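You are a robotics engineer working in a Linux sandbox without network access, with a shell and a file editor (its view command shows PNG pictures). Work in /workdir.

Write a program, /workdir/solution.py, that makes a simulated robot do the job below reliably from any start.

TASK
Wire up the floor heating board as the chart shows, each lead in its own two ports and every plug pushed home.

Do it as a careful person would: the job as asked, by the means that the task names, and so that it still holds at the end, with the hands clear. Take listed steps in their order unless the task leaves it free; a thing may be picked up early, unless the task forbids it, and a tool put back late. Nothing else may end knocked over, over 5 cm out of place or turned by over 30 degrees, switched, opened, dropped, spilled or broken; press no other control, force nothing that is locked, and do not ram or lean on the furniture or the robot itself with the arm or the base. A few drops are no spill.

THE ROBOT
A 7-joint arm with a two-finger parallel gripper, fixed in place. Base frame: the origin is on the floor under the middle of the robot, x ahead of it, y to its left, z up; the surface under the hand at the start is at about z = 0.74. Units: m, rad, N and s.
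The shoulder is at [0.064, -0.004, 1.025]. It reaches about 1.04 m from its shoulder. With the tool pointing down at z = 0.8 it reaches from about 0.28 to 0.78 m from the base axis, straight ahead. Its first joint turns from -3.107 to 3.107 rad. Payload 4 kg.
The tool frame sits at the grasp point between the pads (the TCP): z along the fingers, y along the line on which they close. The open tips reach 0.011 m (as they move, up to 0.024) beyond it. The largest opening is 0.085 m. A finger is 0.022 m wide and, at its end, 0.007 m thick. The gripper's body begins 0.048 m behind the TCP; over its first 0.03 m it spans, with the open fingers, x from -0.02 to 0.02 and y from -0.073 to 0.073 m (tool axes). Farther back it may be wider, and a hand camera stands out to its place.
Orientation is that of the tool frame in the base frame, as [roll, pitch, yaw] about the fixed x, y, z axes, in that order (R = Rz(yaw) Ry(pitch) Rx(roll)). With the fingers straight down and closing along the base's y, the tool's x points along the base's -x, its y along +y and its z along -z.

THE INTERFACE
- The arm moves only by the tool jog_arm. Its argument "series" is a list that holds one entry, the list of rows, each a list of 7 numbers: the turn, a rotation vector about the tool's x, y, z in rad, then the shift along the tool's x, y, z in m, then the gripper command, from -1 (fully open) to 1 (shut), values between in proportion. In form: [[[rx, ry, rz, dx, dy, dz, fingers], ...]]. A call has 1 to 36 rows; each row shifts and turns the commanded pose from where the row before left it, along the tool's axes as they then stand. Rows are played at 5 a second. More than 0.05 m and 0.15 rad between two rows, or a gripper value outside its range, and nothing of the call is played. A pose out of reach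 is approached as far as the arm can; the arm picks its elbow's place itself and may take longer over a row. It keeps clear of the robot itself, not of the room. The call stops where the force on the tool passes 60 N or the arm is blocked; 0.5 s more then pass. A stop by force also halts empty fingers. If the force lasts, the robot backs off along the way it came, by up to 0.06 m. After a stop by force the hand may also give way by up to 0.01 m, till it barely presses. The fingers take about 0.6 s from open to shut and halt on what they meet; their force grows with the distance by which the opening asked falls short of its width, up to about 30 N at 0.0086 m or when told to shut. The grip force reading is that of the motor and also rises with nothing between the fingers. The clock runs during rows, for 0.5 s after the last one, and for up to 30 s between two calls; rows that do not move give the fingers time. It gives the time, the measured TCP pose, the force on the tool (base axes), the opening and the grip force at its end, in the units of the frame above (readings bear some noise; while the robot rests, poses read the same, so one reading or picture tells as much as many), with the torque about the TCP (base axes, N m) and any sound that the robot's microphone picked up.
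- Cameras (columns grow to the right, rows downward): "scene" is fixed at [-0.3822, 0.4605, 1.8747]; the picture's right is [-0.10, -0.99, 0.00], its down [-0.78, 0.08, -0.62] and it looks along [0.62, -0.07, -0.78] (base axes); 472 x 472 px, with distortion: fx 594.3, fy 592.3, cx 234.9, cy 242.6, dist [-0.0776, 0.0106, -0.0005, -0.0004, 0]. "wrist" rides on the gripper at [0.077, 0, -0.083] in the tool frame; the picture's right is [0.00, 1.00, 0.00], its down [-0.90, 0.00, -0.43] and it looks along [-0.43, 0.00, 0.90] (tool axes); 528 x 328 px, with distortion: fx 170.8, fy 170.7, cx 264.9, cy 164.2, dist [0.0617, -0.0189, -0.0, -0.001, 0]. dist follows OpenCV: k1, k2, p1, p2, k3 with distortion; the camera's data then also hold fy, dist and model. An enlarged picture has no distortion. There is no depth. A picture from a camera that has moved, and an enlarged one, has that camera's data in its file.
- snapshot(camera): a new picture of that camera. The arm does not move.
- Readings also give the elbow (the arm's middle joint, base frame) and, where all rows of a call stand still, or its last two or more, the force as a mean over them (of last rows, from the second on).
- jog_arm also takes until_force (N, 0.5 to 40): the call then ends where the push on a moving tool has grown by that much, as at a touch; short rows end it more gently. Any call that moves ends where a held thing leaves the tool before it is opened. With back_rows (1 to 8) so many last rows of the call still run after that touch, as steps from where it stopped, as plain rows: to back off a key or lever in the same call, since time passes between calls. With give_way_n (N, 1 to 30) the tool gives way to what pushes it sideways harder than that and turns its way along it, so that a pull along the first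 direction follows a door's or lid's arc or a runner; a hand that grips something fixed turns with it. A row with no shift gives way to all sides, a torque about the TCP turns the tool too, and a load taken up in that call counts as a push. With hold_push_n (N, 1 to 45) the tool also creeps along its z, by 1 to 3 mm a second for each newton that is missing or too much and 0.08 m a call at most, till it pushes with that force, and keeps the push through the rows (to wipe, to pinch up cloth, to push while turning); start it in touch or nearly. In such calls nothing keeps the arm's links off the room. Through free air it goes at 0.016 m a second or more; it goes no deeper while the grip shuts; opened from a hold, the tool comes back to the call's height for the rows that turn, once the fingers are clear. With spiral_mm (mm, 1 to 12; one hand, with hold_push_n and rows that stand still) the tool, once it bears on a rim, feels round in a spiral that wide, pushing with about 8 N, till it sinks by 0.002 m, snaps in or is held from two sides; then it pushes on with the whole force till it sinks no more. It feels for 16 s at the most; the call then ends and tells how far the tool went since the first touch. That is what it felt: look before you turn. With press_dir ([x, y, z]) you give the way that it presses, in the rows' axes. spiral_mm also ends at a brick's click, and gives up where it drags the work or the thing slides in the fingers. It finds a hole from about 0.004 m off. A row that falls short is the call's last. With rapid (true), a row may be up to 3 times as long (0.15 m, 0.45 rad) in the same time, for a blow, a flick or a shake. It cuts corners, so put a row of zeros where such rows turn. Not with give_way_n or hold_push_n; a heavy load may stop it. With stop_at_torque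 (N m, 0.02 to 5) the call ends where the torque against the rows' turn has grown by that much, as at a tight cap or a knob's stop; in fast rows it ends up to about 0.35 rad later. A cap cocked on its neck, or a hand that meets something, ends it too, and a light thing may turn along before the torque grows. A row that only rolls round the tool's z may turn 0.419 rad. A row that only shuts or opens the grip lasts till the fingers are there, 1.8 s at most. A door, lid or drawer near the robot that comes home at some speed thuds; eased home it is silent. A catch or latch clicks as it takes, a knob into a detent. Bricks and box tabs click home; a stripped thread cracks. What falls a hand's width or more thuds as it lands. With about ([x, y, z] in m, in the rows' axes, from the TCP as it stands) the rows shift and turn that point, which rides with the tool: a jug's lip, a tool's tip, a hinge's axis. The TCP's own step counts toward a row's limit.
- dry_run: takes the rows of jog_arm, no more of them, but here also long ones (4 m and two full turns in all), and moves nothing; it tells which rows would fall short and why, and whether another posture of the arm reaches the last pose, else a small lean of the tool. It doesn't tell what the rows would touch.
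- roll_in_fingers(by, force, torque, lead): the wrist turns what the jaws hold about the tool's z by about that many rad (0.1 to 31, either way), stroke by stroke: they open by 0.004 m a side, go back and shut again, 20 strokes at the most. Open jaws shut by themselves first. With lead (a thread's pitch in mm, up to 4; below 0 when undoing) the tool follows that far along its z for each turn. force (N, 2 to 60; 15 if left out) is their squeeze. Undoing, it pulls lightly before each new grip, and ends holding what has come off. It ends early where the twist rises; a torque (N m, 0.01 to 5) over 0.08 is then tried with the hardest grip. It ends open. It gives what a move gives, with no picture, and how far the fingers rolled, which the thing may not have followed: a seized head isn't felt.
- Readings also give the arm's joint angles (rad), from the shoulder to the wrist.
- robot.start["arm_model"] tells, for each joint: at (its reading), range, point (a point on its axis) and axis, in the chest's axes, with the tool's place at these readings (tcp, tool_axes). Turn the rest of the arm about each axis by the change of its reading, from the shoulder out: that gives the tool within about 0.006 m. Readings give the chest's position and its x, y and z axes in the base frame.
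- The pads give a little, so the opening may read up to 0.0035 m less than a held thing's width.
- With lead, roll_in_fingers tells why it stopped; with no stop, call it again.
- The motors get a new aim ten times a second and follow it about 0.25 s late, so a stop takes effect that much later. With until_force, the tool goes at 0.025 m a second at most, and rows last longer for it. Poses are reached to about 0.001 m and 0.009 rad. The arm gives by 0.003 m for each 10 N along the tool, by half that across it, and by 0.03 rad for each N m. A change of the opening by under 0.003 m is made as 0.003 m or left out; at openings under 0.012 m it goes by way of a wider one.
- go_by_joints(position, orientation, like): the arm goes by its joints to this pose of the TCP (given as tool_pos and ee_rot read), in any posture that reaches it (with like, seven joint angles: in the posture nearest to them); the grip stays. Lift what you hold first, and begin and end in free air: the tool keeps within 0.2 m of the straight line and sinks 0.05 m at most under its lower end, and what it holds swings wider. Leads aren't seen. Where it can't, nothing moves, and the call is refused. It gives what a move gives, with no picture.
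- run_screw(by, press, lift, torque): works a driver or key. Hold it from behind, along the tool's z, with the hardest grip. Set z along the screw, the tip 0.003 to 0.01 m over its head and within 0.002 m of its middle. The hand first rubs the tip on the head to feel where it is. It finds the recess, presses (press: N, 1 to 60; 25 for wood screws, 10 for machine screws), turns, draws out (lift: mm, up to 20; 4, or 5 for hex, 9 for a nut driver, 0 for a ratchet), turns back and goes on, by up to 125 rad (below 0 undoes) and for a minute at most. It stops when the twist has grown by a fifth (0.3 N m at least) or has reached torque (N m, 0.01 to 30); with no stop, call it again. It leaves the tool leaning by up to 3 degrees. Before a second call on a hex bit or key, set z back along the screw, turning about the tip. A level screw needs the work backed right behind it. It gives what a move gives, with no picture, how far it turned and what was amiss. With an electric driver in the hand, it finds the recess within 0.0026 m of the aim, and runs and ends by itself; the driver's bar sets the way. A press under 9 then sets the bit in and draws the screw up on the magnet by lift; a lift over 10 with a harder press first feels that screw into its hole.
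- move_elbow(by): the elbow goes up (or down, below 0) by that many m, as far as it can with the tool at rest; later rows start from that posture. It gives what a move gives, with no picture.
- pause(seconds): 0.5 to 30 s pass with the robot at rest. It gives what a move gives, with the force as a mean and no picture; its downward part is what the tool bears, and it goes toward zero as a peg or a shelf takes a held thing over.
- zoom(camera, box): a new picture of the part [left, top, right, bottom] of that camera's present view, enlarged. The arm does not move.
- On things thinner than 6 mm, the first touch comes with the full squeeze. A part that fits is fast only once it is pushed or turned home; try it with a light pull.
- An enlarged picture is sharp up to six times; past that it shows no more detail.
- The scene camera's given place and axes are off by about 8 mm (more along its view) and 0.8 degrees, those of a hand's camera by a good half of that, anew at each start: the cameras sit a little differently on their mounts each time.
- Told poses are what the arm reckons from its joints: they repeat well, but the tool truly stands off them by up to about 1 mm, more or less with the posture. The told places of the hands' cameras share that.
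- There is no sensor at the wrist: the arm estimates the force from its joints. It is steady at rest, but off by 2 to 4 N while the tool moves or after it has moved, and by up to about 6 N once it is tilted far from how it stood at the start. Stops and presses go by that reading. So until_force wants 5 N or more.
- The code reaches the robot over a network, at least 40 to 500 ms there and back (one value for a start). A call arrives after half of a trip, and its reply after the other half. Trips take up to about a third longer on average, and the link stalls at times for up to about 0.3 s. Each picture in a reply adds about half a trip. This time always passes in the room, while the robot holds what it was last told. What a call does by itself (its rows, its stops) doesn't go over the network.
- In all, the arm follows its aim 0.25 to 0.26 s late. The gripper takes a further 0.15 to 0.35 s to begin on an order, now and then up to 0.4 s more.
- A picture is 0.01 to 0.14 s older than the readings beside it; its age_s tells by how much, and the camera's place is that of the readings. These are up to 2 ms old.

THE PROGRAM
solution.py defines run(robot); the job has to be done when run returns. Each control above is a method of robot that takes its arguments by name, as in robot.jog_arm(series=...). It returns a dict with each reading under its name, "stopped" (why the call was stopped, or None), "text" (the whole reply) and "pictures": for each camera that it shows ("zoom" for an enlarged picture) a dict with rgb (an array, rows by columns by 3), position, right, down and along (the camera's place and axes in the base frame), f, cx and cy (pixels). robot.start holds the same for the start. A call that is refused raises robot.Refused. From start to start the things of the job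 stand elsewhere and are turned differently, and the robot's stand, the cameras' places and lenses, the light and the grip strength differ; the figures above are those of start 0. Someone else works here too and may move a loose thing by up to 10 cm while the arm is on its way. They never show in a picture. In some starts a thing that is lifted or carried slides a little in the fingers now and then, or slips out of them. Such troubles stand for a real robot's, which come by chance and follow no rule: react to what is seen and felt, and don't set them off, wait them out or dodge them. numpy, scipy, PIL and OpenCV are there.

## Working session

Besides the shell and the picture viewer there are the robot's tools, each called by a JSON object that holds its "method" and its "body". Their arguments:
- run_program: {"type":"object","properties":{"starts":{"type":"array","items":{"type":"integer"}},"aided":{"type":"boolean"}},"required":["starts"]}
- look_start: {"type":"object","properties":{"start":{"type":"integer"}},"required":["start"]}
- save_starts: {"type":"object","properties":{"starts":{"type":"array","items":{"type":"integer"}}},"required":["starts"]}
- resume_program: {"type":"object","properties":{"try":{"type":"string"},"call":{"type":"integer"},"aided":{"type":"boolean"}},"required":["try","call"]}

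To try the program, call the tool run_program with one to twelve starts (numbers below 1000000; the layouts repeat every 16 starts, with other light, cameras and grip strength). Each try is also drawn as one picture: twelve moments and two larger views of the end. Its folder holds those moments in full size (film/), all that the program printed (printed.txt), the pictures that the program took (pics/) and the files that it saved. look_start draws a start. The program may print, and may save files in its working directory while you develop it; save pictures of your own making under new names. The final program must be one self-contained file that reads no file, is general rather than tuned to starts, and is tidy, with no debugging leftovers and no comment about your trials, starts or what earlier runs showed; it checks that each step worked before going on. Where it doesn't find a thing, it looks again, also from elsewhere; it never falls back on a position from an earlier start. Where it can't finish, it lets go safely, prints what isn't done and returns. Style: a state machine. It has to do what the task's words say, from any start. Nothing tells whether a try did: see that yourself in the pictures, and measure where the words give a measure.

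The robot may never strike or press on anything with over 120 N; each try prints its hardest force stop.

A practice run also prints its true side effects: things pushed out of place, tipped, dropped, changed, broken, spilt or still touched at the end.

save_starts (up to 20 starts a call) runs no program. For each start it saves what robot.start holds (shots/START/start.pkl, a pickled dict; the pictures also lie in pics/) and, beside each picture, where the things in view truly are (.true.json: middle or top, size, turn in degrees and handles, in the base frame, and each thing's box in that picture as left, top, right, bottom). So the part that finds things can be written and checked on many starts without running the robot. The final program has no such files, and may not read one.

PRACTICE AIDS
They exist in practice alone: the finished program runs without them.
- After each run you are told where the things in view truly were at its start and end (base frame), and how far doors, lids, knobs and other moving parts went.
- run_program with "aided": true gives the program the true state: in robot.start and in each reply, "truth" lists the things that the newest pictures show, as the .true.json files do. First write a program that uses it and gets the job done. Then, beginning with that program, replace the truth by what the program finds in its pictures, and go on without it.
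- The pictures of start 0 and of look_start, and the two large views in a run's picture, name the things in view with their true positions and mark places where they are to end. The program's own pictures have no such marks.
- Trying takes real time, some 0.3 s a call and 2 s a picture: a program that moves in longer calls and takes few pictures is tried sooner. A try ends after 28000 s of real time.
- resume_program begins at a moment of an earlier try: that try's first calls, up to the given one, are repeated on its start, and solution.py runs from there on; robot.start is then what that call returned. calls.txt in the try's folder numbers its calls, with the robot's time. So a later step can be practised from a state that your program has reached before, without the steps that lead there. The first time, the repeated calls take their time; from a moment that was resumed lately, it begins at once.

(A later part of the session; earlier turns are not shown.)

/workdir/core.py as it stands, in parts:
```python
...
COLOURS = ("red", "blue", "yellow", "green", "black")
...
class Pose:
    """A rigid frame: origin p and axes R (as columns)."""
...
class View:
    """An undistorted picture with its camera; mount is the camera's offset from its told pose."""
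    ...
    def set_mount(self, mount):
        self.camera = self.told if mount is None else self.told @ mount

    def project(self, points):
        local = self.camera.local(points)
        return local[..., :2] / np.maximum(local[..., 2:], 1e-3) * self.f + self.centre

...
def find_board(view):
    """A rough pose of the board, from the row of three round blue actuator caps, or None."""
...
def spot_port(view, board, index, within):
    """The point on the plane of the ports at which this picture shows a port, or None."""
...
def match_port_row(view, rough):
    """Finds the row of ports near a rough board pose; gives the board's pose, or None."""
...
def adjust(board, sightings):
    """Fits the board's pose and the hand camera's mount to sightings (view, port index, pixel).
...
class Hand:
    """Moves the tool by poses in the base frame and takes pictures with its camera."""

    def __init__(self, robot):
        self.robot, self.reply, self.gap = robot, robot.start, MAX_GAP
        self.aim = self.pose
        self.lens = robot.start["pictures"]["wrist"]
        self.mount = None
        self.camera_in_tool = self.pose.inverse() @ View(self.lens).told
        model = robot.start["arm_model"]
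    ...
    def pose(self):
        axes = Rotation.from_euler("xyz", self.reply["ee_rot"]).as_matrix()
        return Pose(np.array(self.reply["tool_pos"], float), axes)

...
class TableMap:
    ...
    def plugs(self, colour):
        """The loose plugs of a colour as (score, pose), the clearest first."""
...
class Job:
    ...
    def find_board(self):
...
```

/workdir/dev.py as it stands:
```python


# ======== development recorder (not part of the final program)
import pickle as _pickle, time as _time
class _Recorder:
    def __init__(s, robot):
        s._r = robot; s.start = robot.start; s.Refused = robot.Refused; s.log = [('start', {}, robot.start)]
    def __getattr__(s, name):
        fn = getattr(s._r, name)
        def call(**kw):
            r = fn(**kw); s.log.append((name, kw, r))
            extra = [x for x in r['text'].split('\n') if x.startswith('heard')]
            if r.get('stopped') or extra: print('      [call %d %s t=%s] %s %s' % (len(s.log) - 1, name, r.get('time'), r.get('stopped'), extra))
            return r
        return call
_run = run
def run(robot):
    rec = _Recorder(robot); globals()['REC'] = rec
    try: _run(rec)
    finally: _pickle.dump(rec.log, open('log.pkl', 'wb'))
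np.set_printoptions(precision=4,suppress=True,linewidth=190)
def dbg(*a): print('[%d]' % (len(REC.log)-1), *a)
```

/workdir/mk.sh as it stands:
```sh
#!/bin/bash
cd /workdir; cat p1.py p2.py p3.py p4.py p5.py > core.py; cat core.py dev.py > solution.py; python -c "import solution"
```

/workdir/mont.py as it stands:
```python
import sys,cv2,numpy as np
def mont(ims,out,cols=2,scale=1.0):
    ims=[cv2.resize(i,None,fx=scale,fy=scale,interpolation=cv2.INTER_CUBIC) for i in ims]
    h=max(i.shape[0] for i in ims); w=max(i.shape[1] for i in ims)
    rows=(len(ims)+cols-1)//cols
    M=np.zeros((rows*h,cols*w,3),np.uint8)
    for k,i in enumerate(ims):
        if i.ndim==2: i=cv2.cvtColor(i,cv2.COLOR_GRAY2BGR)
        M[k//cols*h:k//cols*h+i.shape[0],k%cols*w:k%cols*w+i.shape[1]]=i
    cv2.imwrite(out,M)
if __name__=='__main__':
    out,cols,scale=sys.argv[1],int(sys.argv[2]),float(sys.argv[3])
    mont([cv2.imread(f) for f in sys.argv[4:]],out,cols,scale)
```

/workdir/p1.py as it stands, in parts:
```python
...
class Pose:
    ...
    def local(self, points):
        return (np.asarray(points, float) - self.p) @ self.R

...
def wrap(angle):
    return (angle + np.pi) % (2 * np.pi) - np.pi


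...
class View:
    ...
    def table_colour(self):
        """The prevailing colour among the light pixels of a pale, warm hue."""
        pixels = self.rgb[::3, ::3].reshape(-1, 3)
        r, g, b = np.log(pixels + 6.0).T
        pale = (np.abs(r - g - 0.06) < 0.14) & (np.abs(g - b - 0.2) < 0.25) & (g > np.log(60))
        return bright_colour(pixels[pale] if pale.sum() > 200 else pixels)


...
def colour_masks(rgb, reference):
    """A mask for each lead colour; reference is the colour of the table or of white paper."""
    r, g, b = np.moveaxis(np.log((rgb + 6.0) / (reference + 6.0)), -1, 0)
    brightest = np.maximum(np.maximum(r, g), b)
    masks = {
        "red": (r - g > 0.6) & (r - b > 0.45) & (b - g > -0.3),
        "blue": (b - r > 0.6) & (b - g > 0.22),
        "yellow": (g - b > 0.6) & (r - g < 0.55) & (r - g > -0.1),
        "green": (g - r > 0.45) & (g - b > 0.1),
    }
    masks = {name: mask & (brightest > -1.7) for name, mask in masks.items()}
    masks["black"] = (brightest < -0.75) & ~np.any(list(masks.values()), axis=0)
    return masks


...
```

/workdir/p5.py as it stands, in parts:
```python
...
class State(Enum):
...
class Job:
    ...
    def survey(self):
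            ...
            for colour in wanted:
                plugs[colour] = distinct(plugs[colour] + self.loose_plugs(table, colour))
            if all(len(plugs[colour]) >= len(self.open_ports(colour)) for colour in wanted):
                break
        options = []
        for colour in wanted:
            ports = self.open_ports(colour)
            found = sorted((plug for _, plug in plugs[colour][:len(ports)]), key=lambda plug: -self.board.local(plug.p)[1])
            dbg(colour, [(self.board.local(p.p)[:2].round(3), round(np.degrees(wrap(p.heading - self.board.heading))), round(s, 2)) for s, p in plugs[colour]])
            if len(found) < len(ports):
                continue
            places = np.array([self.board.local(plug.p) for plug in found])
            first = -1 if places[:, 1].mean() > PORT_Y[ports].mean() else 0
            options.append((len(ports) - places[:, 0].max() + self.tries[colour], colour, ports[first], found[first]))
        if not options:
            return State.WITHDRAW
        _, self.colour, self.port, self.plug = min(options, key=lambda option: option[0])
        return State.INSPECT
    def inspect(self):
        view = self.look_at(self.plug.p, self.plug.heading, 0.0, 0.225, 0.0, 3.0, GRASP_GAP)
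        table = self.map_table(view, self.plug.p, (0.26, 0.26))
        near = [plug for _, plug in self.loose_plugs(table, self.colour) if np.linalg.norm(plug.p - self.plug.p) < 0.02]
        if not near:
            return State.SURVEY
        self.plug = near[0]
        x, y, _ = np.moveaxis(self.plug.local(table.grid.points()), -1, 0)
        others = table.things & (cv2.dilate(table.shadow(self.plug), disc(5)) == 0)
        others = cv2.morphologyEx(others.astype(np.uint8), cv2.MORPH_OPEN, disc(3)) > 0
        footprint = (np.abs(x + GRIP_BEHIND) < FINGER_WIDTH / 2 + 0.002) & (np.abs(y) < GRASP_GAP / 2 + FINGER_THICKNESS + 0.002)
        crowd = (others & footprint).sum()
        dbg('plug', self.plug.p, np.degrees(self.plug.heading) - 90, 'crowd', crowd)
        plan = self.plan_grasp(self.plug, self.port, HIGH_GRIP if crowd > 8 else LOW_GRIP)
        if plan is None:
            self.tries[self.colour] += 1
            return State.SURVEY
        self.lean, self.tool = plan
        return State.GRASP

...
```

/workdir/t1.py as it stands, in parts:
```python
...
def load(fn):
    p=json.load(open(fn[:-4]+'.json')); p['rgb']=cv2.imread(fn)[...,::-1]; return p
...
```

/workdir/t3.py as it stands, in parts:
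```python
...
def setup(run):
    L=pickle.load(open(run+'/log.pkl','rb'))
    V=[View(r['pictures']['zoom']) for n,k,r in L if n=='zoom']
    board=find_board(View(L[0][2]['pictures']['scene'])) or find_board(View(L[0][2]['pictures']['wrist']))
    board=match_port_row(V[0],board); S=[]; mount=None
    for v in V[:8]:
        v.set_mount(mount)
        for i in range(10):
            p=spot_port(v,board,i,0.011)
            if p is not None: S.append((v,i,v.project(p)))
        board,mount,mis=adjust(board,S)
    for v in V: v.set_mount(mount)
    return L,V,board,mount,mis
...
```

```bash
cd /workdir; cat > lg.py <<'E'
import pickle,sys,glob
import core
from core import *
from mont import mont
core.dbg=lambda *a: None
np.set_printoptions(precision=3,suppress=True,linewidth=190)
class Run:
    def __init__(s,run):
        if not run.startswith('runs/'): run='runs/'+run
        s.L=pickle.load(open(run+'/log.pkl','rb')); s.V={}
        for i,(n,k,r) in enumerate(s.L):
            if 'tool_pos' in r: cur=Pose(np.array(r['tool_pos']),Rotation.from_euler('xyz',r['ee_rot']).as_matrix())
            if n=='zoom': s.V[i]=View(r['pictures']['zoom'],None,cur)
        try:
            s.board,s.mount=[Pose(*x) for x in pickle.load(open(run+'/state.pkl','rb'))]
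        except FileNotFoundError:
            V=list(s.V.values()); P=s.L[0][2]['pictures']
            board=find_board(View(P['scene'])) or find_board(View(P['wrist']))
            board=match_port_row(V[0],board); S=[]; mount=None
            for v in V[:8]:
                v.set_mount(mount)
                for i in range(10):
                    p=spot_port(v,board,i,0.011)
                    if p is not None: S.append((v,i,v.project(p)))
                board,mount,mis=adjust(board,S)
            s.board,s.mount=board,mount
        for v in s.V.values(): v.set_mount(s.mount)
    def im(s,i):
        im=s.V[i].rgb[...,::-1].astype(np.uint8).copy(); cv2.putText(im,str(i),(4,16),0,0.55,(255,0,255),2); return im
def maskim(m):
    im2=np.full(m.seen.shape+(3,),255,np.uint8); im2[~m.seen]=128
    for c,col in zip(COLOURS,((0,0,255),(255,0,0),(0,220,220),(0,180,0),(0,0,0))): im2[m.masks[c]]=col
    return im2
if __name__=='__main__':
    R=Run(sys.argv[1]); cols=int(sys.argv[2]); sc=float(sys.argv[3])
    mont([R.im(int(i)) for i in sys.argv[4:]],'v/a.png',cols,sc)
E
python - <<'E'
s=open('/workdir/dev.py').read()
s=s.replace("finally: _pickle.dump(rec.log, open('log.pkl', 'wb'))","""finally:
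        _pickle.dump(rec.log, open('log.pkl', 'wb'))
        import gc
        for j in gc.get_objects():
            if type(j).__name__ == 'Job' and j.board is not None and j.hand.mount is not None:
                _pickle.dump([(j.board.p, j.board.R), (j.hand.mount.p, j.hand.mount.R)], open('state.pkl', 'wb'))""")
open('/workdir/dev.py','w').write(s)
E
python lg.py 008_start0 3 1 30 32 36 46 58 69 71 73 75
```

```text
(no output)
```

View /workdir/v/a.png

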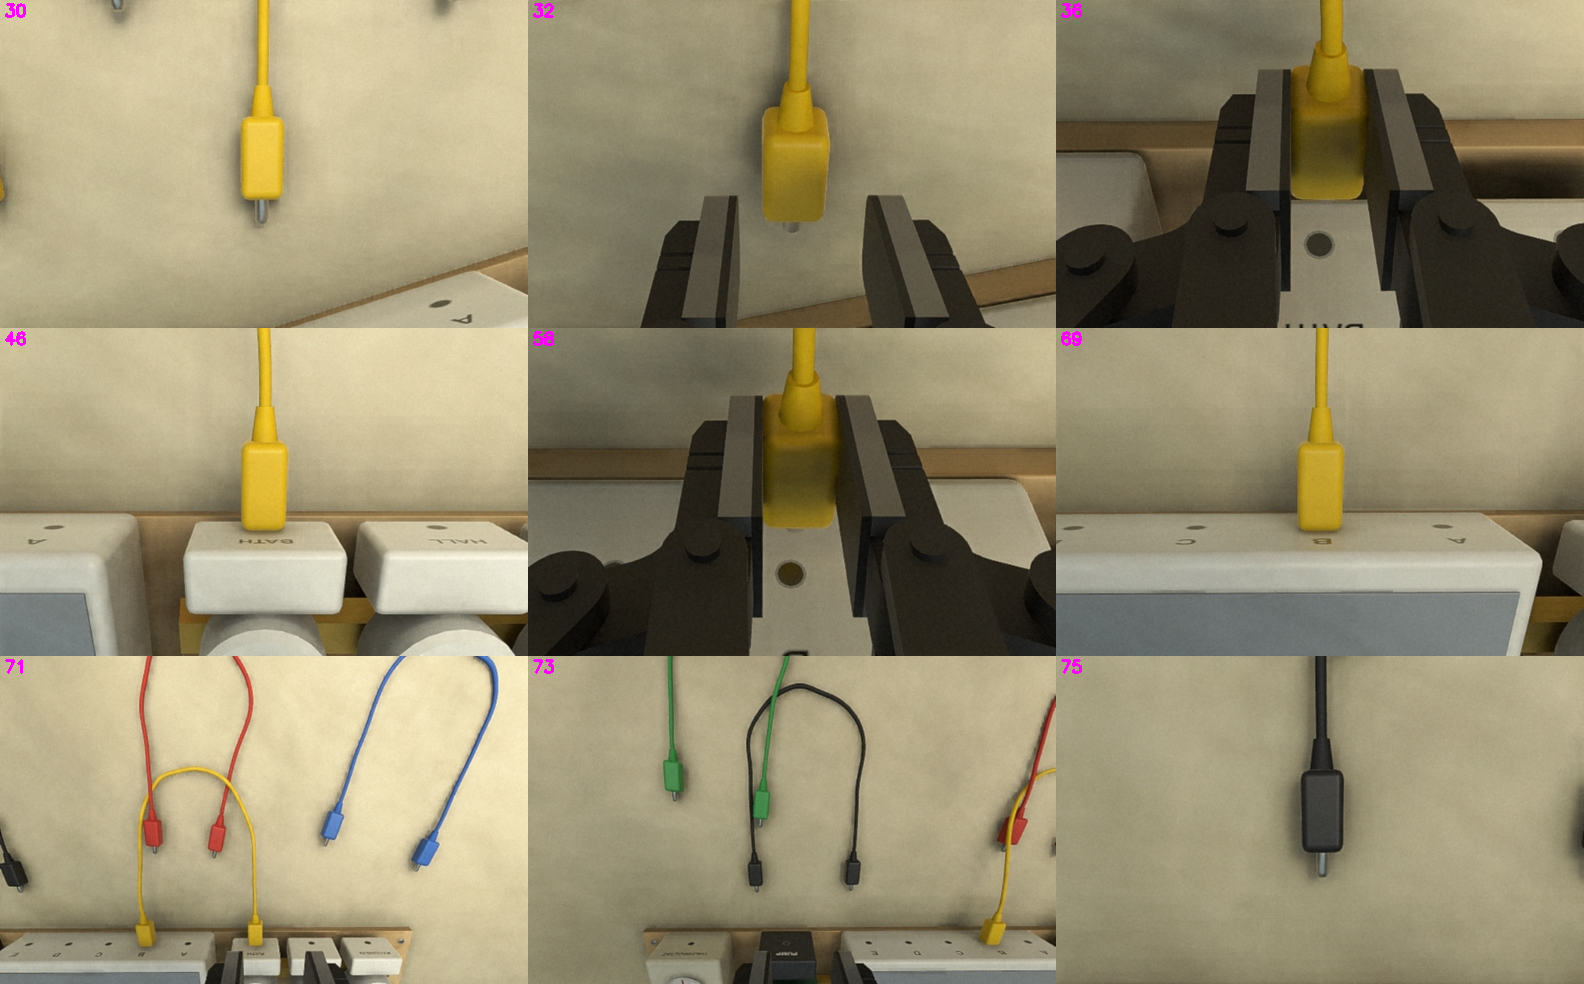

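```bash
cd /workdir; python - <<'E'
from lg import *
R=Run('008_start0')
v=R.V[75]; ref=v.table_colour(); print(ref)
L=np.log((v.rgb+6)/(ref+6))
print(L[150,225:310:3].round(2).T)
print(L[20,245:290:2].round(2).T)
v=R.V[30]; ref=v.table_colour(); print(ref)
L=np.log((v.rgb+6)/(ref+6))
print(L[165,225:310:3].round(2).T)
v=R.V[32]; ref=v.table_colour(); print(ref)
L=np.log((v.rgb+6)/(ref+6))
print(L[165,215:320:4].round(2).T)
v=R.V[36]; ref=v.table_colour(); print(ref)
L=np.log((v.rgb+6)/(ref+6))
print(L[150,215:320:4].round(2).T)
E
```

```text
[172. 164. 132.]
[[-0.18 -0.22 -0.32 -0.46 -0.57 -0.62 -0.66 -1.54 -1.35 -0.92 -0.99 -0.98 -0.96 -0.91 -0.93 -0.92 -0.96 -0.91 -0.91 -0.85 -1.44 -0.38 -0.37 -0.29 -0.25 -0.18 -0.16 -0.14 -0.14]
 [-0.18 -0.25 -0.33 -0.45 -0.57 -0.61 -0.64 -1.55 -1.33 -0.86 -0.93 -0.93 -0.89 -0.85 -0.89 -0.9  -0.92 -0.87 -0.89 -0.83 -1.47 -0.39 -0.4  -0.32 -0.25 -0.2  -0.16 -0.13 -0.15]
 [-0.2  -0.24 -0.35 -0.47 -0.56 -0.58 -0.64 -1.49 -1.21 -0.72 -0.75 -0.77 -0.74 -0.71 -0.71 -0.71 -0.75 -0.74 -0.74 -0.68 -1.37 -0.38 -0.43 -0.32 -0.28 -0.22 -0.19 -0.15 -0.17]]
[[-0.15 -0.18 -0.25 -0.32 -0.4  -0.44 -0.45 -1.07 -1.69 -1.31 -1.19 -1.33 -1.52 -0.28 -0.26 -0.23 -0.15 -0.13 -0.11 -0.13 -0.14 -0.13 -0.11]
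 [-0.16 -0.19 -0.26 -0.33 -0.4  -0.44 -0.44 -1.06 -1.67 -1.29 -1.17 -1.31 -1.52 -0.28 -0.27 -0.25 -0.15 -0.13 -0.13 -0.15 -0.17 -0.13 -0.12]
 [-0.17 -0.22 -0.28 -0.34 -0.41 -0.45 -0.45 -1.06 -1.56 -1.12 -1.   -1.17 -1.63 -0.27 -0.3  -0.27 -0.17 -0.13 -0.13 -0.16 -0.18 -0.15 -0.15]]
[212. 199. 160.]
[[-0.15 -0.23 -0.29 -0.39 -0.51 -0.35 -0.08  0.05  0.12  0.1   0.11  0.1   0.12  0.12  0.12  0.13  0.11  0.12  0.06 -0.06 -0.19 -0.22 -0.16 -0.13 -0.12 -0.11 -0.08 -0.07 -0.06]
 [-0.14 -0.21 -0.3  -0.39 -0.52 -0.4  -0.21 -0.08  0.01 -0.01  0.   -0.01  0.    0.    0.01  0.02 -0.    0.01 -0.08 -0.17 -0.2  -0.22 -0.18 -0.12 -0.13 -0.11 -0.08 -0.08 -0.06]
 [-0.14 -0.23 -0.3  -0.43 -0.53 -0.61 -1.5  -1.22 -0.78 -0.84 -0.77 -0.81 -0.76 -0.79 -0.78 -0.74 -0.79 -0.79 -1.42 -0.92 -0.24 -0.25 -0.2  -0.14 -0.16 -0.13 -0.1  -0.09 -0.09]]
[167. 157. 124.]
[[-0.4  -0.46 -0.54 -0.68 -0.72 -0.25 -0.13 -0.08 -0.05 -0.04 -0.04 -0.05 -0.05 -0.04 -0.05 -0.07 -0.1  -0.07 -0.05 -0.07 -0.08 -0.05 -0.37 -0.36 -0.32 -0.3  -0.25]
 [-0.38 -0.44 -0.51 -0.66 -0.7  -0.37 -0.26 -0.21 -0.18 -0.18 -0.16 -0.17 -0.17 -0.15 -0.19 -0.2  -0.23 -0.21 -0.19 -0.2  -0.22 -0.16 -0.39 -0.37 -0.33 -0.33 -0.27]
 [-0.36 -0.42 -0.51 -0.66 -0.68 -0.96 -1.43 -1.4  -1.2  -1.2  -1.13 -1.18 -1.2  -1.13 -1.18 -1.2  -1.31 -1.23 -1.08 -1.26 -1.43 -0.59 -0.41 -0.39 -0.37 -0.33 -0.29]]
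[163. 152. 121.]
[[-0.64 -0.61 -0.59 -1.28 -1.28 -1.18 -1.   -0.8  -0.7  -0.69 -0.65 -0.7  -0.69 -0.74 -0.7  -0.69 -0.72 -0.81 -0.85 -0.87 -0.87 -0.87 -0.87 -1.05 -1.35 -1.3  -1.3 ]
 [-0.66 -0.63 -0.57 -1.28 -1.35 -1.23 -1.09 -0.9  -0.79 -0.8  -0.73 -0.77 -0.77 -0.79 -0.79 -0.76 -0.81 -0.89 -0.95 -0.92 -0.95 -0.95 -0.95 -1.21 -1.45 -1.37 -1.4 ]
 [-0.64 -0.61 -0.51 -1.35 -1.38 -1.9  -2.9  -2.21 -1.59 -1.55 -1.35 -1.35 -1.38 -1.44 -1.32 -1.32 -1.29 -1.41 -1.51 -1.44 -1.51 -1.59 -2.01 -2.65 -2.01 -1.67 -1.71]]
```

```bash
cd /workdir; python - <<'E'
s=open('p1.py').read()
s=s.replace('masks["black"] = (brightest < -0.75) &','masks["black"] = (r - np.clip(b - r, 0, 0.25) < -0.82) &')
open('p1.py','w').write(s)
s=open('p5.py').read()
s=s.replace("""        if not near:
            return State.SURVEY""","""        if not near:
            self.tries[self.colour] += 1
            return State.SURVEY""")
s=s.replace("""            dbg(colour, [(self.board.local(p.p)[:2].round(3), round(np.degrees(wrap(p.heading - self.board.heading))), round(s, 2)) for s, p in plugs[colour]])
""","""            dbg(colour, ' '.join('(%.3f %.3f %d %.2f)' % (*self.board.local(p.p)[:2], np.degrees(wrap(p.heading - self.board.heading)), s) for s, p in plugs[colour]))
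""")
open('p5.py','w').write(s)
s=open('dev.py').read()
s=s.replace("def dbg(*a): print('[%d]' % (len(REC.log)-1), *a)","""_lines = []
def dbg(*a):
    _lines.append(' '.join(['[%d]' % (len(REC.log)-1)] + [str(x) for x in a])); open('dbg.txt', 'w').write('\\n'.join(_lines) + '\\n')""")
s=s.replace("if r.get('stopped') or extra: print(","if r.get('stopped') or extra: dbg(")
open('dev.py','w').write(s)
E
./mk.sh
```

```text
(no output)
```

{"method": "run_program", "body": {"starts": [0,1,2,3]}}

```text
start 0: the program ran to its end; ended at 407 s after 269 calls; force stops 0; side effects: none; picture: runs/009_start0/film.png
truly, at the start (base frame, m): red lead middle [0.299, 0.287, 0.744]; red plug middle [0.366, 0.392, 0.748], turned -57.0 degrees; red plug middle [0.42, 0.291, 0.748], turned -60.0 degrees; blue lead middle [0.146, 0.467, 0.743]; blue plug middle [0.213, 0.569, 0.748], turned -60.0 degrees; blue plug middle [0.268, 0.472, 0.748], turned -60.0 degrees; yellow lead middle [0.388, 0.27, 0.743]; yellow plug middle [0.459, 0.369, 0.748], turned -63.0 degrees; yellow plug middle [0.51, 0.269, 0.748], turned -62.0 degrees; green lead middle [0.516, 0.024, 0.742]; green plug middle [0.583, 0.128, 0.748], turned -52.0 degrees; green plug middle [0.626, 0.047, 0.748], turned -52.0 degrees; black lead middle [0.527, 0.135, 0.743]; black plug middle [0.563, 0.252, 0.748], turned -44.0 degrees; black plug middle [0.643, 0.173, 0.748], turned -44.0 degrees
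truly, at the end (base frame, m): red lead middle [0.336, 0.432, 0.766]; red plug middle [0.315, 0.584, 0.785], turned -45.0 degrees; red plug middle [0.462, 0.437, 0.786], turned -45.0 degrees; blue lead middle [0.371, 0.398, 0.768]; blue plug middle [0.361, 0.538, 0.785], turned -45.0 degrees; blue plug middle [0.526, 0.372, 0.785], turned -47.0 degrees; yellow lead middle [0.367, 0.394, 0.761]; yellow plug middle [0.407, 0.492, 0.784], turned -46.0 degrees; yellow plug middle [0.494, 0.404, 0.785], turned -45.0 degrees; green lead middle [0.55, 0.199, 0.763]; green plug middle [0.592, 0.307, 0.785], turned -45.0 degrees; green plug middle [0.659, 0.24, 0.785], turned -45.0 degrees; black lead middle [0.585, 0.188, 0.762]; black plug middle [0.559, 0.339, 0.785], turned -45.0 degrees; black plug middle [0.736, 0.161, 0.785], turned -46.0 degrees; wiring chart middle [0.68, 0.673, 0.873], turned -47.0 degrees
home [0, 1, 2, 3, 4, 5, 6, 7, 8, 9]

start 1: the program ran to its end; ended at 382 s after 265 calls; force stops 0; side effects: none; picture: runs/009_start1/film.png
truly, at the start (base frame, m): red lead middle [0.424, 0.18, 0.741]; red plug middle [0.408, 0.301, 0.748], turned -20.0 degrees; red plug middle [0.513, 0.262, 0.748], turned -20.0 degrees; blue lead middle [0.377, 0.322, 0.743]; blue plug middle [0.355, 0.442, 0.748], turned -17.0 degrees; blue plug middle [0.462, 0.409, 0.748], turned -17.0 degrees; yellow lead middle [0.602, 0.171, 0.743]; yellow plug middle [0.642, 0.286, 0.748], turned -46.0 degrees; yellow plug middle [0.719, 0.205, 0.748], turned -46.0 degrees; green lead middle [0.657, -0.045, 0.742]; green plug middle [0.712, 0.064, 0.748], turned -54.0 degrees; green plug middle [0.778, -0.027, 0.748], turned -54.0 degrees; black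 lead middle [0.652, 0.11, 0.744]; black plug middle [0.682, 0.235, 0.748], turned -37.0 degrees; black plug middle [0.759, 0.152, 0.748], turned -36.0 degrees
truly, at the end (base frame, m): red lead middle [0.426, 0.407, 0.762]; red plug middle [0.421, 0.548, 0.785], turned -45.0 degrees; red plug middle [0.568, 0.401, 0.784], turned -45.0 degrees; blue lead middle [0.486, 0.369, 0.773]; blue plug middle [0.467, 0.503, 0.785], turned -45.0 degrees; blue plug middle [0.633, 0.336, 0.785], turned -46.0 degrees; yellow lead middle [0.569, 0.357, 0.841]; yellow plug middle [0.513, 0.455, 0.786], turned -43.0 degrees; yellow plug middle [0.601, 0.369, 0.785], turned -45.0 degrees; green lead middle [0.656, 0.163, 0.763]; green plug middle [0.698, 0.271, 0.785], turned -45.0 degrees; green plug middle [0.766, 0.204, 0.785], turned -45.0 degrees; black lead middle [0.684, 0.171, 0.769]; black plug middle [0.665, 0.304, 0.785], turned -47.0 degrees; black plug middle [0.843, 0.125, 0.785], turned -43.0 degrees; wiring chart middle [0.93, 0.461, 0.873], turned -34.0 degrees
home [0, 1, 2, 3, 4, 5, 6, 7, 8, 9]

start 2: the program ran to its end; ended at 445 s after 315 calls; force stops 0; side effects: none; picture: runs/009_start2/film.png
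truly, at the start (base frame, m): red lead middle [0.392, 0.228, 0.742]; red plug middle [0.381, 0.35, 0.748], turned -23.0 degrees; red plug middle [0.486, 0.306, 0.748], turned -22.0 degrees; blue lead middle [0.259, 0.459, 0.743]; blue plug middle [0.294, 0.576, 0.748], turned -44.0 degrees; blue plug middle [0.375, 0.499, 0.748], turned -44.0 degrees; yellow lead middle [0.439, 0.312, 0.743]; yellow plug middle [0.497, 0.42, 0.748], turned -56.0 degrees; yellow plug middle [0.56, 0.327, 0.748], turned -56.0 degrees; green lead middle [0.637, 0.038, 0.744]; green plug middle [0.646, 0.162, 0.748], turned -32.0 degrees; green plug middle [0.741, 0.099, 0.748], turned -32.0 degrees; black lead middle [0.597, 0.145, 0.743]; black plug middle [0.633, 0.262, 0.748], turned -44.0 degrees; black plug middle [0.713, 0.184, 0.748], turned -44.0 degrees
truly, at the end (base frame, m): red lead middle [0.41, 0.414, 0.761]; red plug middle [0.384, 0.559, 0.752], turned -39.0 degrees; red plug middle [0.533, 0.437, 0.785], turned -45.0 degrees; blue lead middle [0.439, 0.404, 0.769]; blue plug middle [0.431, 0.537, 0.785], turned -45.0 degrees; blue plug middle [0.597, 0.372, 0.785], turned -47.0 degrees; yellow lead middle [0.44, 0.386, 0.76]; yellow plug middle [0.478, 0.492, 0.785], turned -45.0 degrees; yellow plug middle [0.565, 0.404, 0.785], turned -45.0 degrees; green lead middle [0.621, 0.199, 0.763]; green plug middle [0.663, 0.307, 0.785], turned -45.0 degrees; green plug middle [0.73, 0.24, 0.785], turned -45.0 degrees; black lead middle [0.657, 0.188, 0.76]; black plug middle [0.631, 0.339, 0.785], turned -45.0 degrees; black plug middle [0.808, 0.162, 0.784], turned -45.0 degrees
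home [1, 2, 3, 4, 5, 6, 7, 8, 9]

start 3: the program ran to its end; ended at 448 s after 314 calls; force stops 0; side effects: none; picture: runs/009_start3/film.png
truly, at the start (base frame, m): red lead middle [0.241, 0.301, 0.743]; red plug middle [0.253, 0.419, 0.748], turned -38.0 degrees; red plug middle [0.358, 0.357, 0.748], turned -38.0 degrees; blue lead middle [0.065, 0.573, 0.743]; blue plug middle [0.111, 0.687, 0.748], turned -49.0 degrees; blue plug middle [0.184, 0.602, 0.748], turned -49.0 degrees; yellow lead middle [0.267, 0.307, 0.744]; yellow plug middle [0.33, 0.413, 0.748], turned -58.0 degrees; yellow plug middle [0.394, 0.308, 0.748], turned -63.0 degrees; green lead middle [0.559, 0.057, 0.743]; green plug middle [0.589, 0.175, 0.748], turned -42.0 degrees; green plug middle [0.673, 0.101, 0.748], turned -41.0 degrees; black lead middle [0.383, 0.209, 0.743]; black plug middle [0.444, 0.315, 0.748], turned -57.0 degrees; black plug middle [0.505, 0.221, 0.748], turned -57.0 degrees
truly, at the end (base frame, m): red lead middle [0.23, 0.447, 0.758]; red plug middle [0.206, 0.616, 0.785], turned -44.0 degrees; red plug middle [0.381, 0.366, 0.748], turned -94.0 degrees; blue lead middle [0.263, 0.438, 0.769]; blue plug middle [0.254, 0.573, 0.785], turned -47.0 degrees; blue plug middle [0.42, 0.407, 0.785], turned -47.0 degrees; yellow lead middle [0.267, 0.413, 0.764]; yellow plug middle [0.301, 0.527, 0.785], turned -45.0 degrees; yellow plug middle [0.388, 0.439, 0.786], turned -45.0 degrees; green lead middle [0.504, 0.219, 0.809]; green plug middle [0.486, 0.341, 0.785], turned -43.0 degrees; green plug middle [0.552, 0.274, 0.784], turned -46.0 degrees; black lead middle [0.491, 0.169, 0.753]; black plug middle [0.451, 0.313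, 0.748], turned -12.0 degrees; black plug middle [0.631, 0.197, 0.785], turned -45.0 degrees; wiring chart middle [0.574, 0.675, 0.873], turned -40.0 degrees
home [1, 2, 4, 5, 7, 8, 9]
```

```bash
cd /workdir; cat > sm.py <<'E'
import sys,re
for run in sys.argv[1:]:
    print('==',run); line=''
    for l in open(f'runs/{run}/dbg.txt'):
        l=l.rstrip(); m=re.match(r'\[(\d+)\] (.*)',l)
        if not m: continue
        n,t=m.groups()
        if t.startswith('-- INSPECT'): print(line); line=f'{n} '+' '.join(t.split()[2:4])
        elif t.startswith('plug'): line+=' crowd'+t.split('crowd')[1]
        elif t.startswith('hover'): line+=' hov '+t.split(']')[1].split()[1][:4]+' L'+t.split()[-1]
        elif t.startswith('gap'): line+=' g'+t.split()[1][3:]
        elif t.startswith('in hand'):
            v=[float(x) for x in re.findall(r'-?\d+\.\d*(?:e-?\d+)?',t)]; line+=f' @{n} ih %.1f %.1f %.1f p%.2f s%.2f'%(v[0],v[1],v[2],v[4],v[6])+(' h %.1f %.1f'%tuple(v[8:10]) if len(v)>8 else ' h-')
        elif t.startswith('push'): w=t.replace('[',' ').split(); line+=f' {w[2]}/{float(w[3]):.0f}'
        elif t.startswith('seated'): w=t.replace('[',' ').replace(']',' ').split(); line+=f' @{n} seat {float(w[1]):.1f} s{float(w[4]):.2f}'
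        elif 'call' in t: line+=' SNAP' if 'snap' in t and 'None' in t else ' <'+t[t.index(']')+1:][:60]+'>'
        elif t.startswith('--') and t.split()[1] not in ('SURVEY','GRASP','CARRY','AIM','PUSH','RELEASE','CHECK_PLUG'): line+=' '+t.split()[1]+'@'+n
        elif t.startswith('*'): line+=' '+t
    print(line)
E
python sm.py 009_start0 009_start1 009_start2 009_start3
```

```text
== 009_start0
 FIND_BOARD@0 MEASURE_PORTS@4 READ_CHART@22
28 yellow 2 crowd 0 hov 1.0 L0.2 g161 g161 @36 ih -0.4 0.0 0.0 p-0.04 s1.00 h -0.4 -0.4 6.0/3 4.2/7 3.0/11 SNAP -0.8/9 @46 seat 0.3 s0.82
50 yellow 4 crowd 0 hov 1.0 L0.2 g161 g161 @58 ih 0.4 0.2 0.6 p0.00 s1.00 h -0.2 -0.3 6.7/5 6.1/10 4.8/13 4.0/18 3.2/22 SNAP -0.6/19 @70 seat 0.6 s0.90
74 black 9 crowd 0 hov 0.76 L0.2 g161 g161 @82 ih 0.2 0.3 0.6 p0.01 s0.98 h -0.2 -0.3 7.3/4 5.2/6 4.1/10 SNAP 0.5/9 @92 seat 1.6 s0.92
96 black 6 crowd 0 hov 0.74 L0.2 g161 g161 @104 ih 0.1 0.2 0.6 p0.00 s1.00 h -0.1 -0.2 7.0/4 5.1/6 3.8/11 SNAP -0.3/11 @114 seat 1.4 s0.85
118 blue 5 crowd 0 hov 1.0 L0.2 g161 g161 @126 ih 0.7 0.4 0.2 p-0.04 s1.00 h -0.1 -0.3 7.0/4 5.4/9 4.2/14 3.6/16 SNAP -0.4/16 @137 seat 0.4 s0.79
141 blue 1 crowd 0 hov 1.0 L0.2 g161 g161 @149 ih 0.4 0.4 0.5 p0.01 s1.00 h -0.3 -0.4 6.3/5 4.7/8 3.4/13 0.8/15 SNAP -0.9/16 @160 seat 0.8 s0.84
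164 red 0 crowd 0 hov 1.0 L0.2 g161 g161 @172 ih 0.3 0.5 0.9 p0.00 s1.00 h -0.1 -0.2 6.7/4 5.8/11 4.7/15 4.0/18 3.5/22 SNAP -0.9/21 @184 seat 0.8 s0.87
188 red 3 crowd 0 hov 1.0 L0.52 g163 g163 @196 ih 0.6 0.1 1.0 p0.01 s0.94 h- 6.5/3 5.3/8 3.8/11 3.0/16 2.3/21 SNAP -1.2/19 @208 seat 0.7 s0.92
212 green 7 crowd 63 hov 1.0 L0.2 g161 g161 @220 ih 1.2 0.4 0.6 p0.01 s1.00 h -0.1 -0.3 7.0/3 5.3/10 4.1/14 SNAP 0.4/13 @230 seat 0.6 s0.83
232 green 8 crowd 0 hov 1.0 L0.2 g161 g161 @240 ih 0.6 0.3 0.9 p0.01 s1.00 h 0.0 -0.3 7.9/4 SET_DOWN@242
248 green 8 crowd 0 hov 1.0 L0.2 g161 g161 @256 ih -0.0 0.3 0.5 p0.01 s1.00 h -0.1 -0.3 7.4/4 5.8/11 4.1/15 3.3/18 SNAP -0.9/14 @267 seat 0.6 s0.86 CHECK_ALL@267 WITHDRAW@267
== 009_start1
 FIND_BOARD@0 MEASURE_PORTS@4 READ_CHART@22
28 yellow 2 crowd 0 hov 1.0 L0.2 g16 g16 @36 ih -0.3 0.1 0.4 p-0.00 s1.00 h 0.2 -0.2 5.4/5 4.1/10 2.7/13 SNAP -1.0/13 @46 seat 0.6 s0.97
50 yellow 4 crowd 6 hov 1.0 L0.2 < stopped in row 5: the force on the tool changed by as much >
60 black 9 crowd 0 hov 0.85 L0.44 g16 g16 @68 ih -0.1 0.0 0.2 p-0.00 s1.00 h 0.1 0.0 6.3/7 5.5/13 4.3/15 3.4/19 2.8/25 2.6/28 SNAP -2.0/27 @81 seat 0.7 s0.95
85 black 6 crowd 0 hov 0.93 L0.2 g16 g16 @93 ih 0.3 -0.1 1.0 p0.07 s1.00 h 0.2 -0.3 6.3/6 4.7/12 3.9/18 3.3/23 2.3/26 SNAP -1.2/25 @105 seat 1.0 s0.94
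109 yellow 4 crowd 0 hov 1.0 L0.2 g16 g16 @117 ih -0.2 0.0 0.4 p0.00 s1.00 h 0.1 -0.4 5.4/6 3.3/10 0.6/11 SNAP -1.2/12 @127 seat 0.7 s0.94
135 blue 5 crowd 0 hov 0.80 L0.2 g16 g16 @143 ih -0.3 -0.1 0.3 p-0.04 s1.00 h- 6.4/9 5.1/14 4.2/19 SNAP -0.1/16 @153 seat 0.9 s1.00
157 blue 1 crowd 0 hov 1.0 L0.2 g16 g16 @165 ih 0.1 -0.1 0.5 p-0.00 s1.00 h 0.2 -0.4 5.9/9 4.4/16 3.5/20 SNAP -0.9/16 @175 seat 0.7 s0.85
179 red 0 crowd 45 hov 1.0 L0.2 g16 g16 @187 ih -0.7 -0.1 0.5 p-0.00 s1.00 h -0.1 -0.3 4.1/7 2.7/11 0.0/12 SNAP -1.9/13 @197 seat 0.6 s0.97
201 red 3 crowd 0 hov 1.0 L0.2 g16 g16 @209 ih -0.8 -0.2 0.2 p-0.03 s1.00 h -0.1 -0.5 5.7/6 4.2/10 2.9/17 SNAP -1.0/14 @219 seat 0.2 s0.78
223 green 7 crowd 0 hov 1.0 L0.2 g16 g16 @231 ih 0.0 -0.1 0.4 p0.00 s1.00 h 0.2 -0.3 6.1/7 4.6/13 3.6/20 3.0/24 SNAP -1.3/22 @242 seat 0.7 s0.96
244 green 8 crowd 0 hov 1.0 L0.2 g16 g16 @252 ih -0.5 0.1 0.3 p0.00 s1.00 h 0.2 -0.3 5.4/6 3.9/12 3.2/17 2.3/21 SNAP -2.2/19 @263 seat 0.6 s0.94 CHECK_ALL@263 WITHDRAW@263
== 009_start2
 FIND_BOARD@0 MEASURE_PORTS@4 READ_CHART@22
28 yellow 2 crowd 0 hov 1.0 L0.2 g16 g16 @36 ih 0.4 1.8 0.1 p0.01 s1.00 h -0.0 -0.5 5.3/4 2.2/7 SNAP -0.1/10 @45 seat -0.6 s0.82
49 yellow 4 crowd 0 hov 1.0 L0.2 g16 g16 @57 ih 0.8 1.5 0.3 p0.01 s1.00 h -0.0 -0.2 6.3/7 5.0/13 4.1/16 SNAP 0.4/13 @67 seat 0.2 s0.84
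71 black 9 crowd 0 hov 0.97 L0.36 g16 g16 @79 ih 0.3 1.6 0.3 p0.01 s1.00 h -0.1 -0.1 6.3/6 5.1/11 4.0/17 3.4/20 SNAP -0.6/16 @90 seat 0.5 s0.98
94 black 6 crowd 0 hov 1.0 L0.2 g16 g16 @102 ih 0.1 1.5 -0.2 p0.00 s1.00 h 0.1 -0.5 5.6/7 4.4/12 3.7/17 2.8/22 SNAP -0.8/20 @113 seat 1.1 s0.95
117 blue 5 crowd 0 hov 1.0 L0.2 g16 g16 @125 ih 0.7 1.4 0.1 p0.01 s1.00 h -0.0 -0.6 6.9/10 5.1/16 4.4/20 3.8/24 SNAP -0.0/21 @136 seat 0.4 s0.82
140 blue 1 crowd 0 hov 1.0 L0.2 g16 g16 @148 ih 0.6 1.5 -0.3 p-0.00 s1.00 h 0.1 -0.5 5.0/4 3.5/11 SNAP -0.2/10 @157 seat -0.5 s0.88
165 green 7 crowd 12 hov 1.0 L0.2 g16 g16 @173 ih 1.5 1.3 0.5 p0.01 s1.00 h -0.1 -0.6 6.9/7 5.3/14 4.8/17 SNAP 0.3/14 @183 seat 0.6 s0.87
191 green 8 crowd 110 hov 1.0 L0.2 g16 g16 @199 ih 0.9 1.4 0.5 p0.01 s1.00 h -0.3 -0.1 6.7/10 5.0/15 3.8/20 SNAP 0.3/17 @209 seat 1.1 s0.99
217 red 0 crowd 137 hov 0.85 L0.2 g16 < stopped in row 13: the held thing left the tool; the comman> g
228 red 0 crowd 71 hov 1.0 L0.2 g16 g16 @236 ih 2.8 1.6 1.3 p0.03 s1.00 h 0.0 -0.8 9.7/14 SET_DOWN@238
244 red 3 crowd 0 hov 1.0 L0.44 g16 g16 @252 ih 0.5 1.3 0.9 p-0.00 s1.00 h -0.2 -0.3 6.8/6 5.7/13 4.4/17 3.8/20 2.3/26 SNAP -0.6/24 @264 seat 0.2 s0.83
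266 red 0 crowd 0 hov 0.74 L0.2 g16 g16 @274 ih 3.7 0.9 -0.2 p0.22 s0.97 h -0.0 -0.9 6.7/5 6.6/13 6.6/18 6.6/24 6.4/31 6.4/34 6.4/36 5.0/37 4.9/39 4.9/41 5.0/42 @291 seat 0.0 s0.00
293 red 0 crowd 0 hov 0.94 L0.52 g
303 red 0
307 red 0
311 red 0 WITHDRAW@313
== 009_start3
 FIND_BOARD@0 MEASURE_PORTS@4 READ_CHART@22
28 blue 5 crowd 0 hov 1.0 L0.2 g16 g16 @36 ih 0.6 0.4 0.2 p0.01 s1.00 h 0.0 -0.2 6.2/8 5.6/14 4.4/16 3.7/21 2.9/24 SNAP -0.7/24 @48 seat 0.6 s1.00
52 blue 1 crowd 0 hov 1.0 L0.2 g16 g16 @60 ih 1.5 0.3 -0.0 p-0.01 s1.00 h -0.0 0.1 5.8/4 4.2/7 3.4/11 SNAP -0.6/10 @70 seat 0.5 s0.96
74 green 7 crowd 0 hov 1.0 L0.2 g16 g16 @82 ih 0.6 0.1 0.4 p0.00 s1.00 h -0.2 -0.2 4.9/4 3.7/9 SNAP 0.3/8 @91 seat -0.1 s0.98
95 green 8 crowd 0 hov 1.0 L0.28 g16 g16 @103 ih 0.5 0.3 0.8 p0.01 s1.00 h -0.2 0.0 6.1/7 4.9/10 4.1/16 SNAP 0.9/15 @113 seat -0.4 s0.98
121 black 9 crowd 0 hov 0.80 L0.2 g16 g16 @129 ih 0.4 0.3 0.4 p0.01 s1.00 h- 6.0/9 4.4/12 3.5/15 SNAP -0.2/12 < stopped in row 3: the arm was blocked (hand on something ou> @139 seat 0.3 s0.92
144 black 6 crowd 37
150 black 6 crowd 36
156 yellow 2 crowd 0 hov 1.0 L0.2 g16 g16 @164 ih 0.6 0.2 0.4 p-0.00 s1.00 h- 8.3/28 SET_DOWN@166
172 red 0 crowd 0 hov 0.86 L0.2 g16 g16 @180 ih 0.7 0.4 0.2 p0.00 s1.00 h- 3.1/22 3.1/26 3.0/31 3.0/37 3.1/38 3.0/40 3.0/39 2.9/39 2.9/39 < stopped in row 3: the arm was blocked (hand on something ou> 3.1/40 3.0/39 @197 seat -3.9 s0.99
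207 black 6 crowd 57
219 yellow 2 crowd 0 hov 1.0 L0.2 g16 g16 @227 ih 0.2 0.3 0.3 p-0.00 s1.00 h -0.1 -0.0 5.3/3 3.8/9 3.0/13 SNAP -1.7/11 @237 seat 1.1 s0.97
247 yellow 4 crowd 0 hov 1.0 L0.2 g16 g16 @255 ih 0.7 0.6 0.5 p0.01 s1.00 h 0.0 0.0 5.4/6 4.1/9 SNAP 0.0/8 @264 seat 0.5 s0.99
274 black 6 crowd 58
286 black 6 crowd 66
298 black 6 crowd 59
310 black 6 crowd 52 WITHDRAW@312
```

```bash
cd /workdir; grep -n 'stopped' runs/009_start3/dbg.txt runs/009_start2/dbg.txt runs/009_start1/dbg.txt; sed -n '/^\[12[1-9]\]/p;/^\[13[0-9]\]/p' runs/009_start3/dbg.txt;  sed -n '/^\[16[0-6]\]/p;/^\[17[89]\]/p;/^\[18[0-3]\]/p' runs/009_start3/dbg.txt; python lg.py 009_start3 3 1 129 139 143 146 164 180 197 201 312
```

```text
runs/009_start3/dbg.txt:122:[138]       [call 138 jog_arm t=201.6] stopped in row 3: the arm was blocked (hand on something outside); the commanded pose is now the measured one []
runs/009_start3/dbg.txt:175:[190]       [call 190 jog_arm t=272.8] stopped in row 3: the arm was blocked (hand on something outside); the commanded pose is now the measured one []
runs/009_start2/dbg.txt:195:[224]       [call 224 jog_arm t=325.1] stopped in row 13: the held thing left the tool; the commanded pose is now the measured one []
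runs/009_start1/dbg.txt:40:[55]       [call 55 jog_arm t=87.1] stopped in row 5: the force on the tool changed by as much as was asked; the commanded pose now lies on the row's line, as far along as the tool got []
[121] red (-0.094 0.010 7 1.00) (-0.124 0.127 6 1.00)
[121] yellow (-0.074 0.070 -14 1.00) (-0.103 -0.050 -17 1.00)
[121] black (-0.062 -0.081 -12 1.00) (-0.086 -0.190 -13 1.00)
[121] -- INSPECT black 9 t 177.3
[123] plug [0.5042 0.2229 0.7468] -56.30562688110792 crowd 0
[123] -- GRASP black 9 t 180.3
[125] hover [ 0.995  -0.2309 -0.1007] -0.6219646138236367 0.8082191780821918 lean 0.2
[127] gap 0.016 [1.7334 1.895  1.1059]
[127] -- CARRY black 9 t 186.1
[128] gap 0.016 F [-1.7  -0.03 -0.25] [1.8774 2.3832 1.8998] [-0.206, 0.955, -0.848, 1.545, -2.311, -0.817, -0.096]
[128] -- AIM black 9 t 189.5
[129] in hand [0.4144 0.2925 0.3865] [ 0.0001  0.0077 -0.003 ] 1.0 hole None
[129] -- PUSH black 9 t 189.5
[130] push 4 6.0 [ 8.7 -0.6 -1.3] [-0.5883 -0.8608]
[131] push 0 4.4 [12.2 -0.7 -2.2] [-0.8055 -0.6905]
[132] push -3 3.5 [15.2 -1.  -2.9] [-0.5288 -0.6025]
[133]       [call 133 jog_arm t=194.8] None ['heard: snap']
[133] push -6 -0.2 [12.5 -1.7 -1.5] [-0.7106 -0.6907]
[133] -- RELEASE black 9 t 194.8
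[136] -- CHECK_PLUG black 9 t 198.1
[138]       [call 138 jog_arm t=201.6] stopped in row 3: the arm was blocked (hand on something outside); the commanded pose is now the measured one []
[139] seated [ 0.2846 -0.0067 -0.6873] 0.9197530864197531
[139] -- SURVEY black 9 t 201.6
[160] hover [ 0.9795 -0.175  -0.1535] 0.012799080500473401 1.0 lean 0.2
[162] gap 0.016 [9.3505 5.0901 1.443 ]
[162] -- CARRY yellow 2 t 233.4
[163] gap 0.016 F [-0.85 -0.5   1.01] [11.3805  5.6202  2.4889] [0.771, 0.878, -0.719, 1.607, -2.229, -0.817, -1.121]
[163] -- AIM yellow 2 t 236.7
[164] in hand [0.554  0.2022 0.4019] [-0.0002 -0.0014  0.0015] 1.0 hole None
[164] -- PUSH yellow 2 t 236.7
[165] push 4 8.3 [27.8  2.9 -7.7] [-3.1652  2.5475]
[166] -- SET_DOWN yellow 2 t 240.0
[178] gap 0.016 [9.1814 6.8654 1.102 ]
[178] -- CARRY red 0 t 255.7
[179] gap 0.016 F [-0.9  -0.71  1.15] [13.5396  7.9301  3.4285] [1.042, 0.984, -0.714, 1.34, -2.248, -0.967, -1.208]
[179] -- AIM red 0 t 259.8
[180] in hand [0.716  0.3674 0.1974] [-0.0001  0.0001 -0.0024] 1.0 hole None
[180] -- PUSH red 0 t 259.8
[181] push 4 3.1 [22.1  1.8 -1.9] [-0.5886 -0.997 ]
[182] push 0 3.1 [26.3  1.9 -2.1] [-0.6268 -0.7755]
[183] push -3 3.0 [31.3  3.9 -4.2] [-0.5947 -0.6563]Traceback (most recent call last):
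  File "/workdir/lg.py", line 36, in <module>
    mont([R.im(int(i)) for i in sys.argv[4:]],'v/a.png',cols,sc)
          ~~~~^^^^^^^^
  File "/workdir/lg.py", line 29, in im
    im=s.V[i].rgb[...,::-1].astype(np.uint8).copy(); cv2.putText(im,str(i),(4,16),0,0.55,(255,0,255),2); return im
       ~~~^^^
KeyError: 143
```

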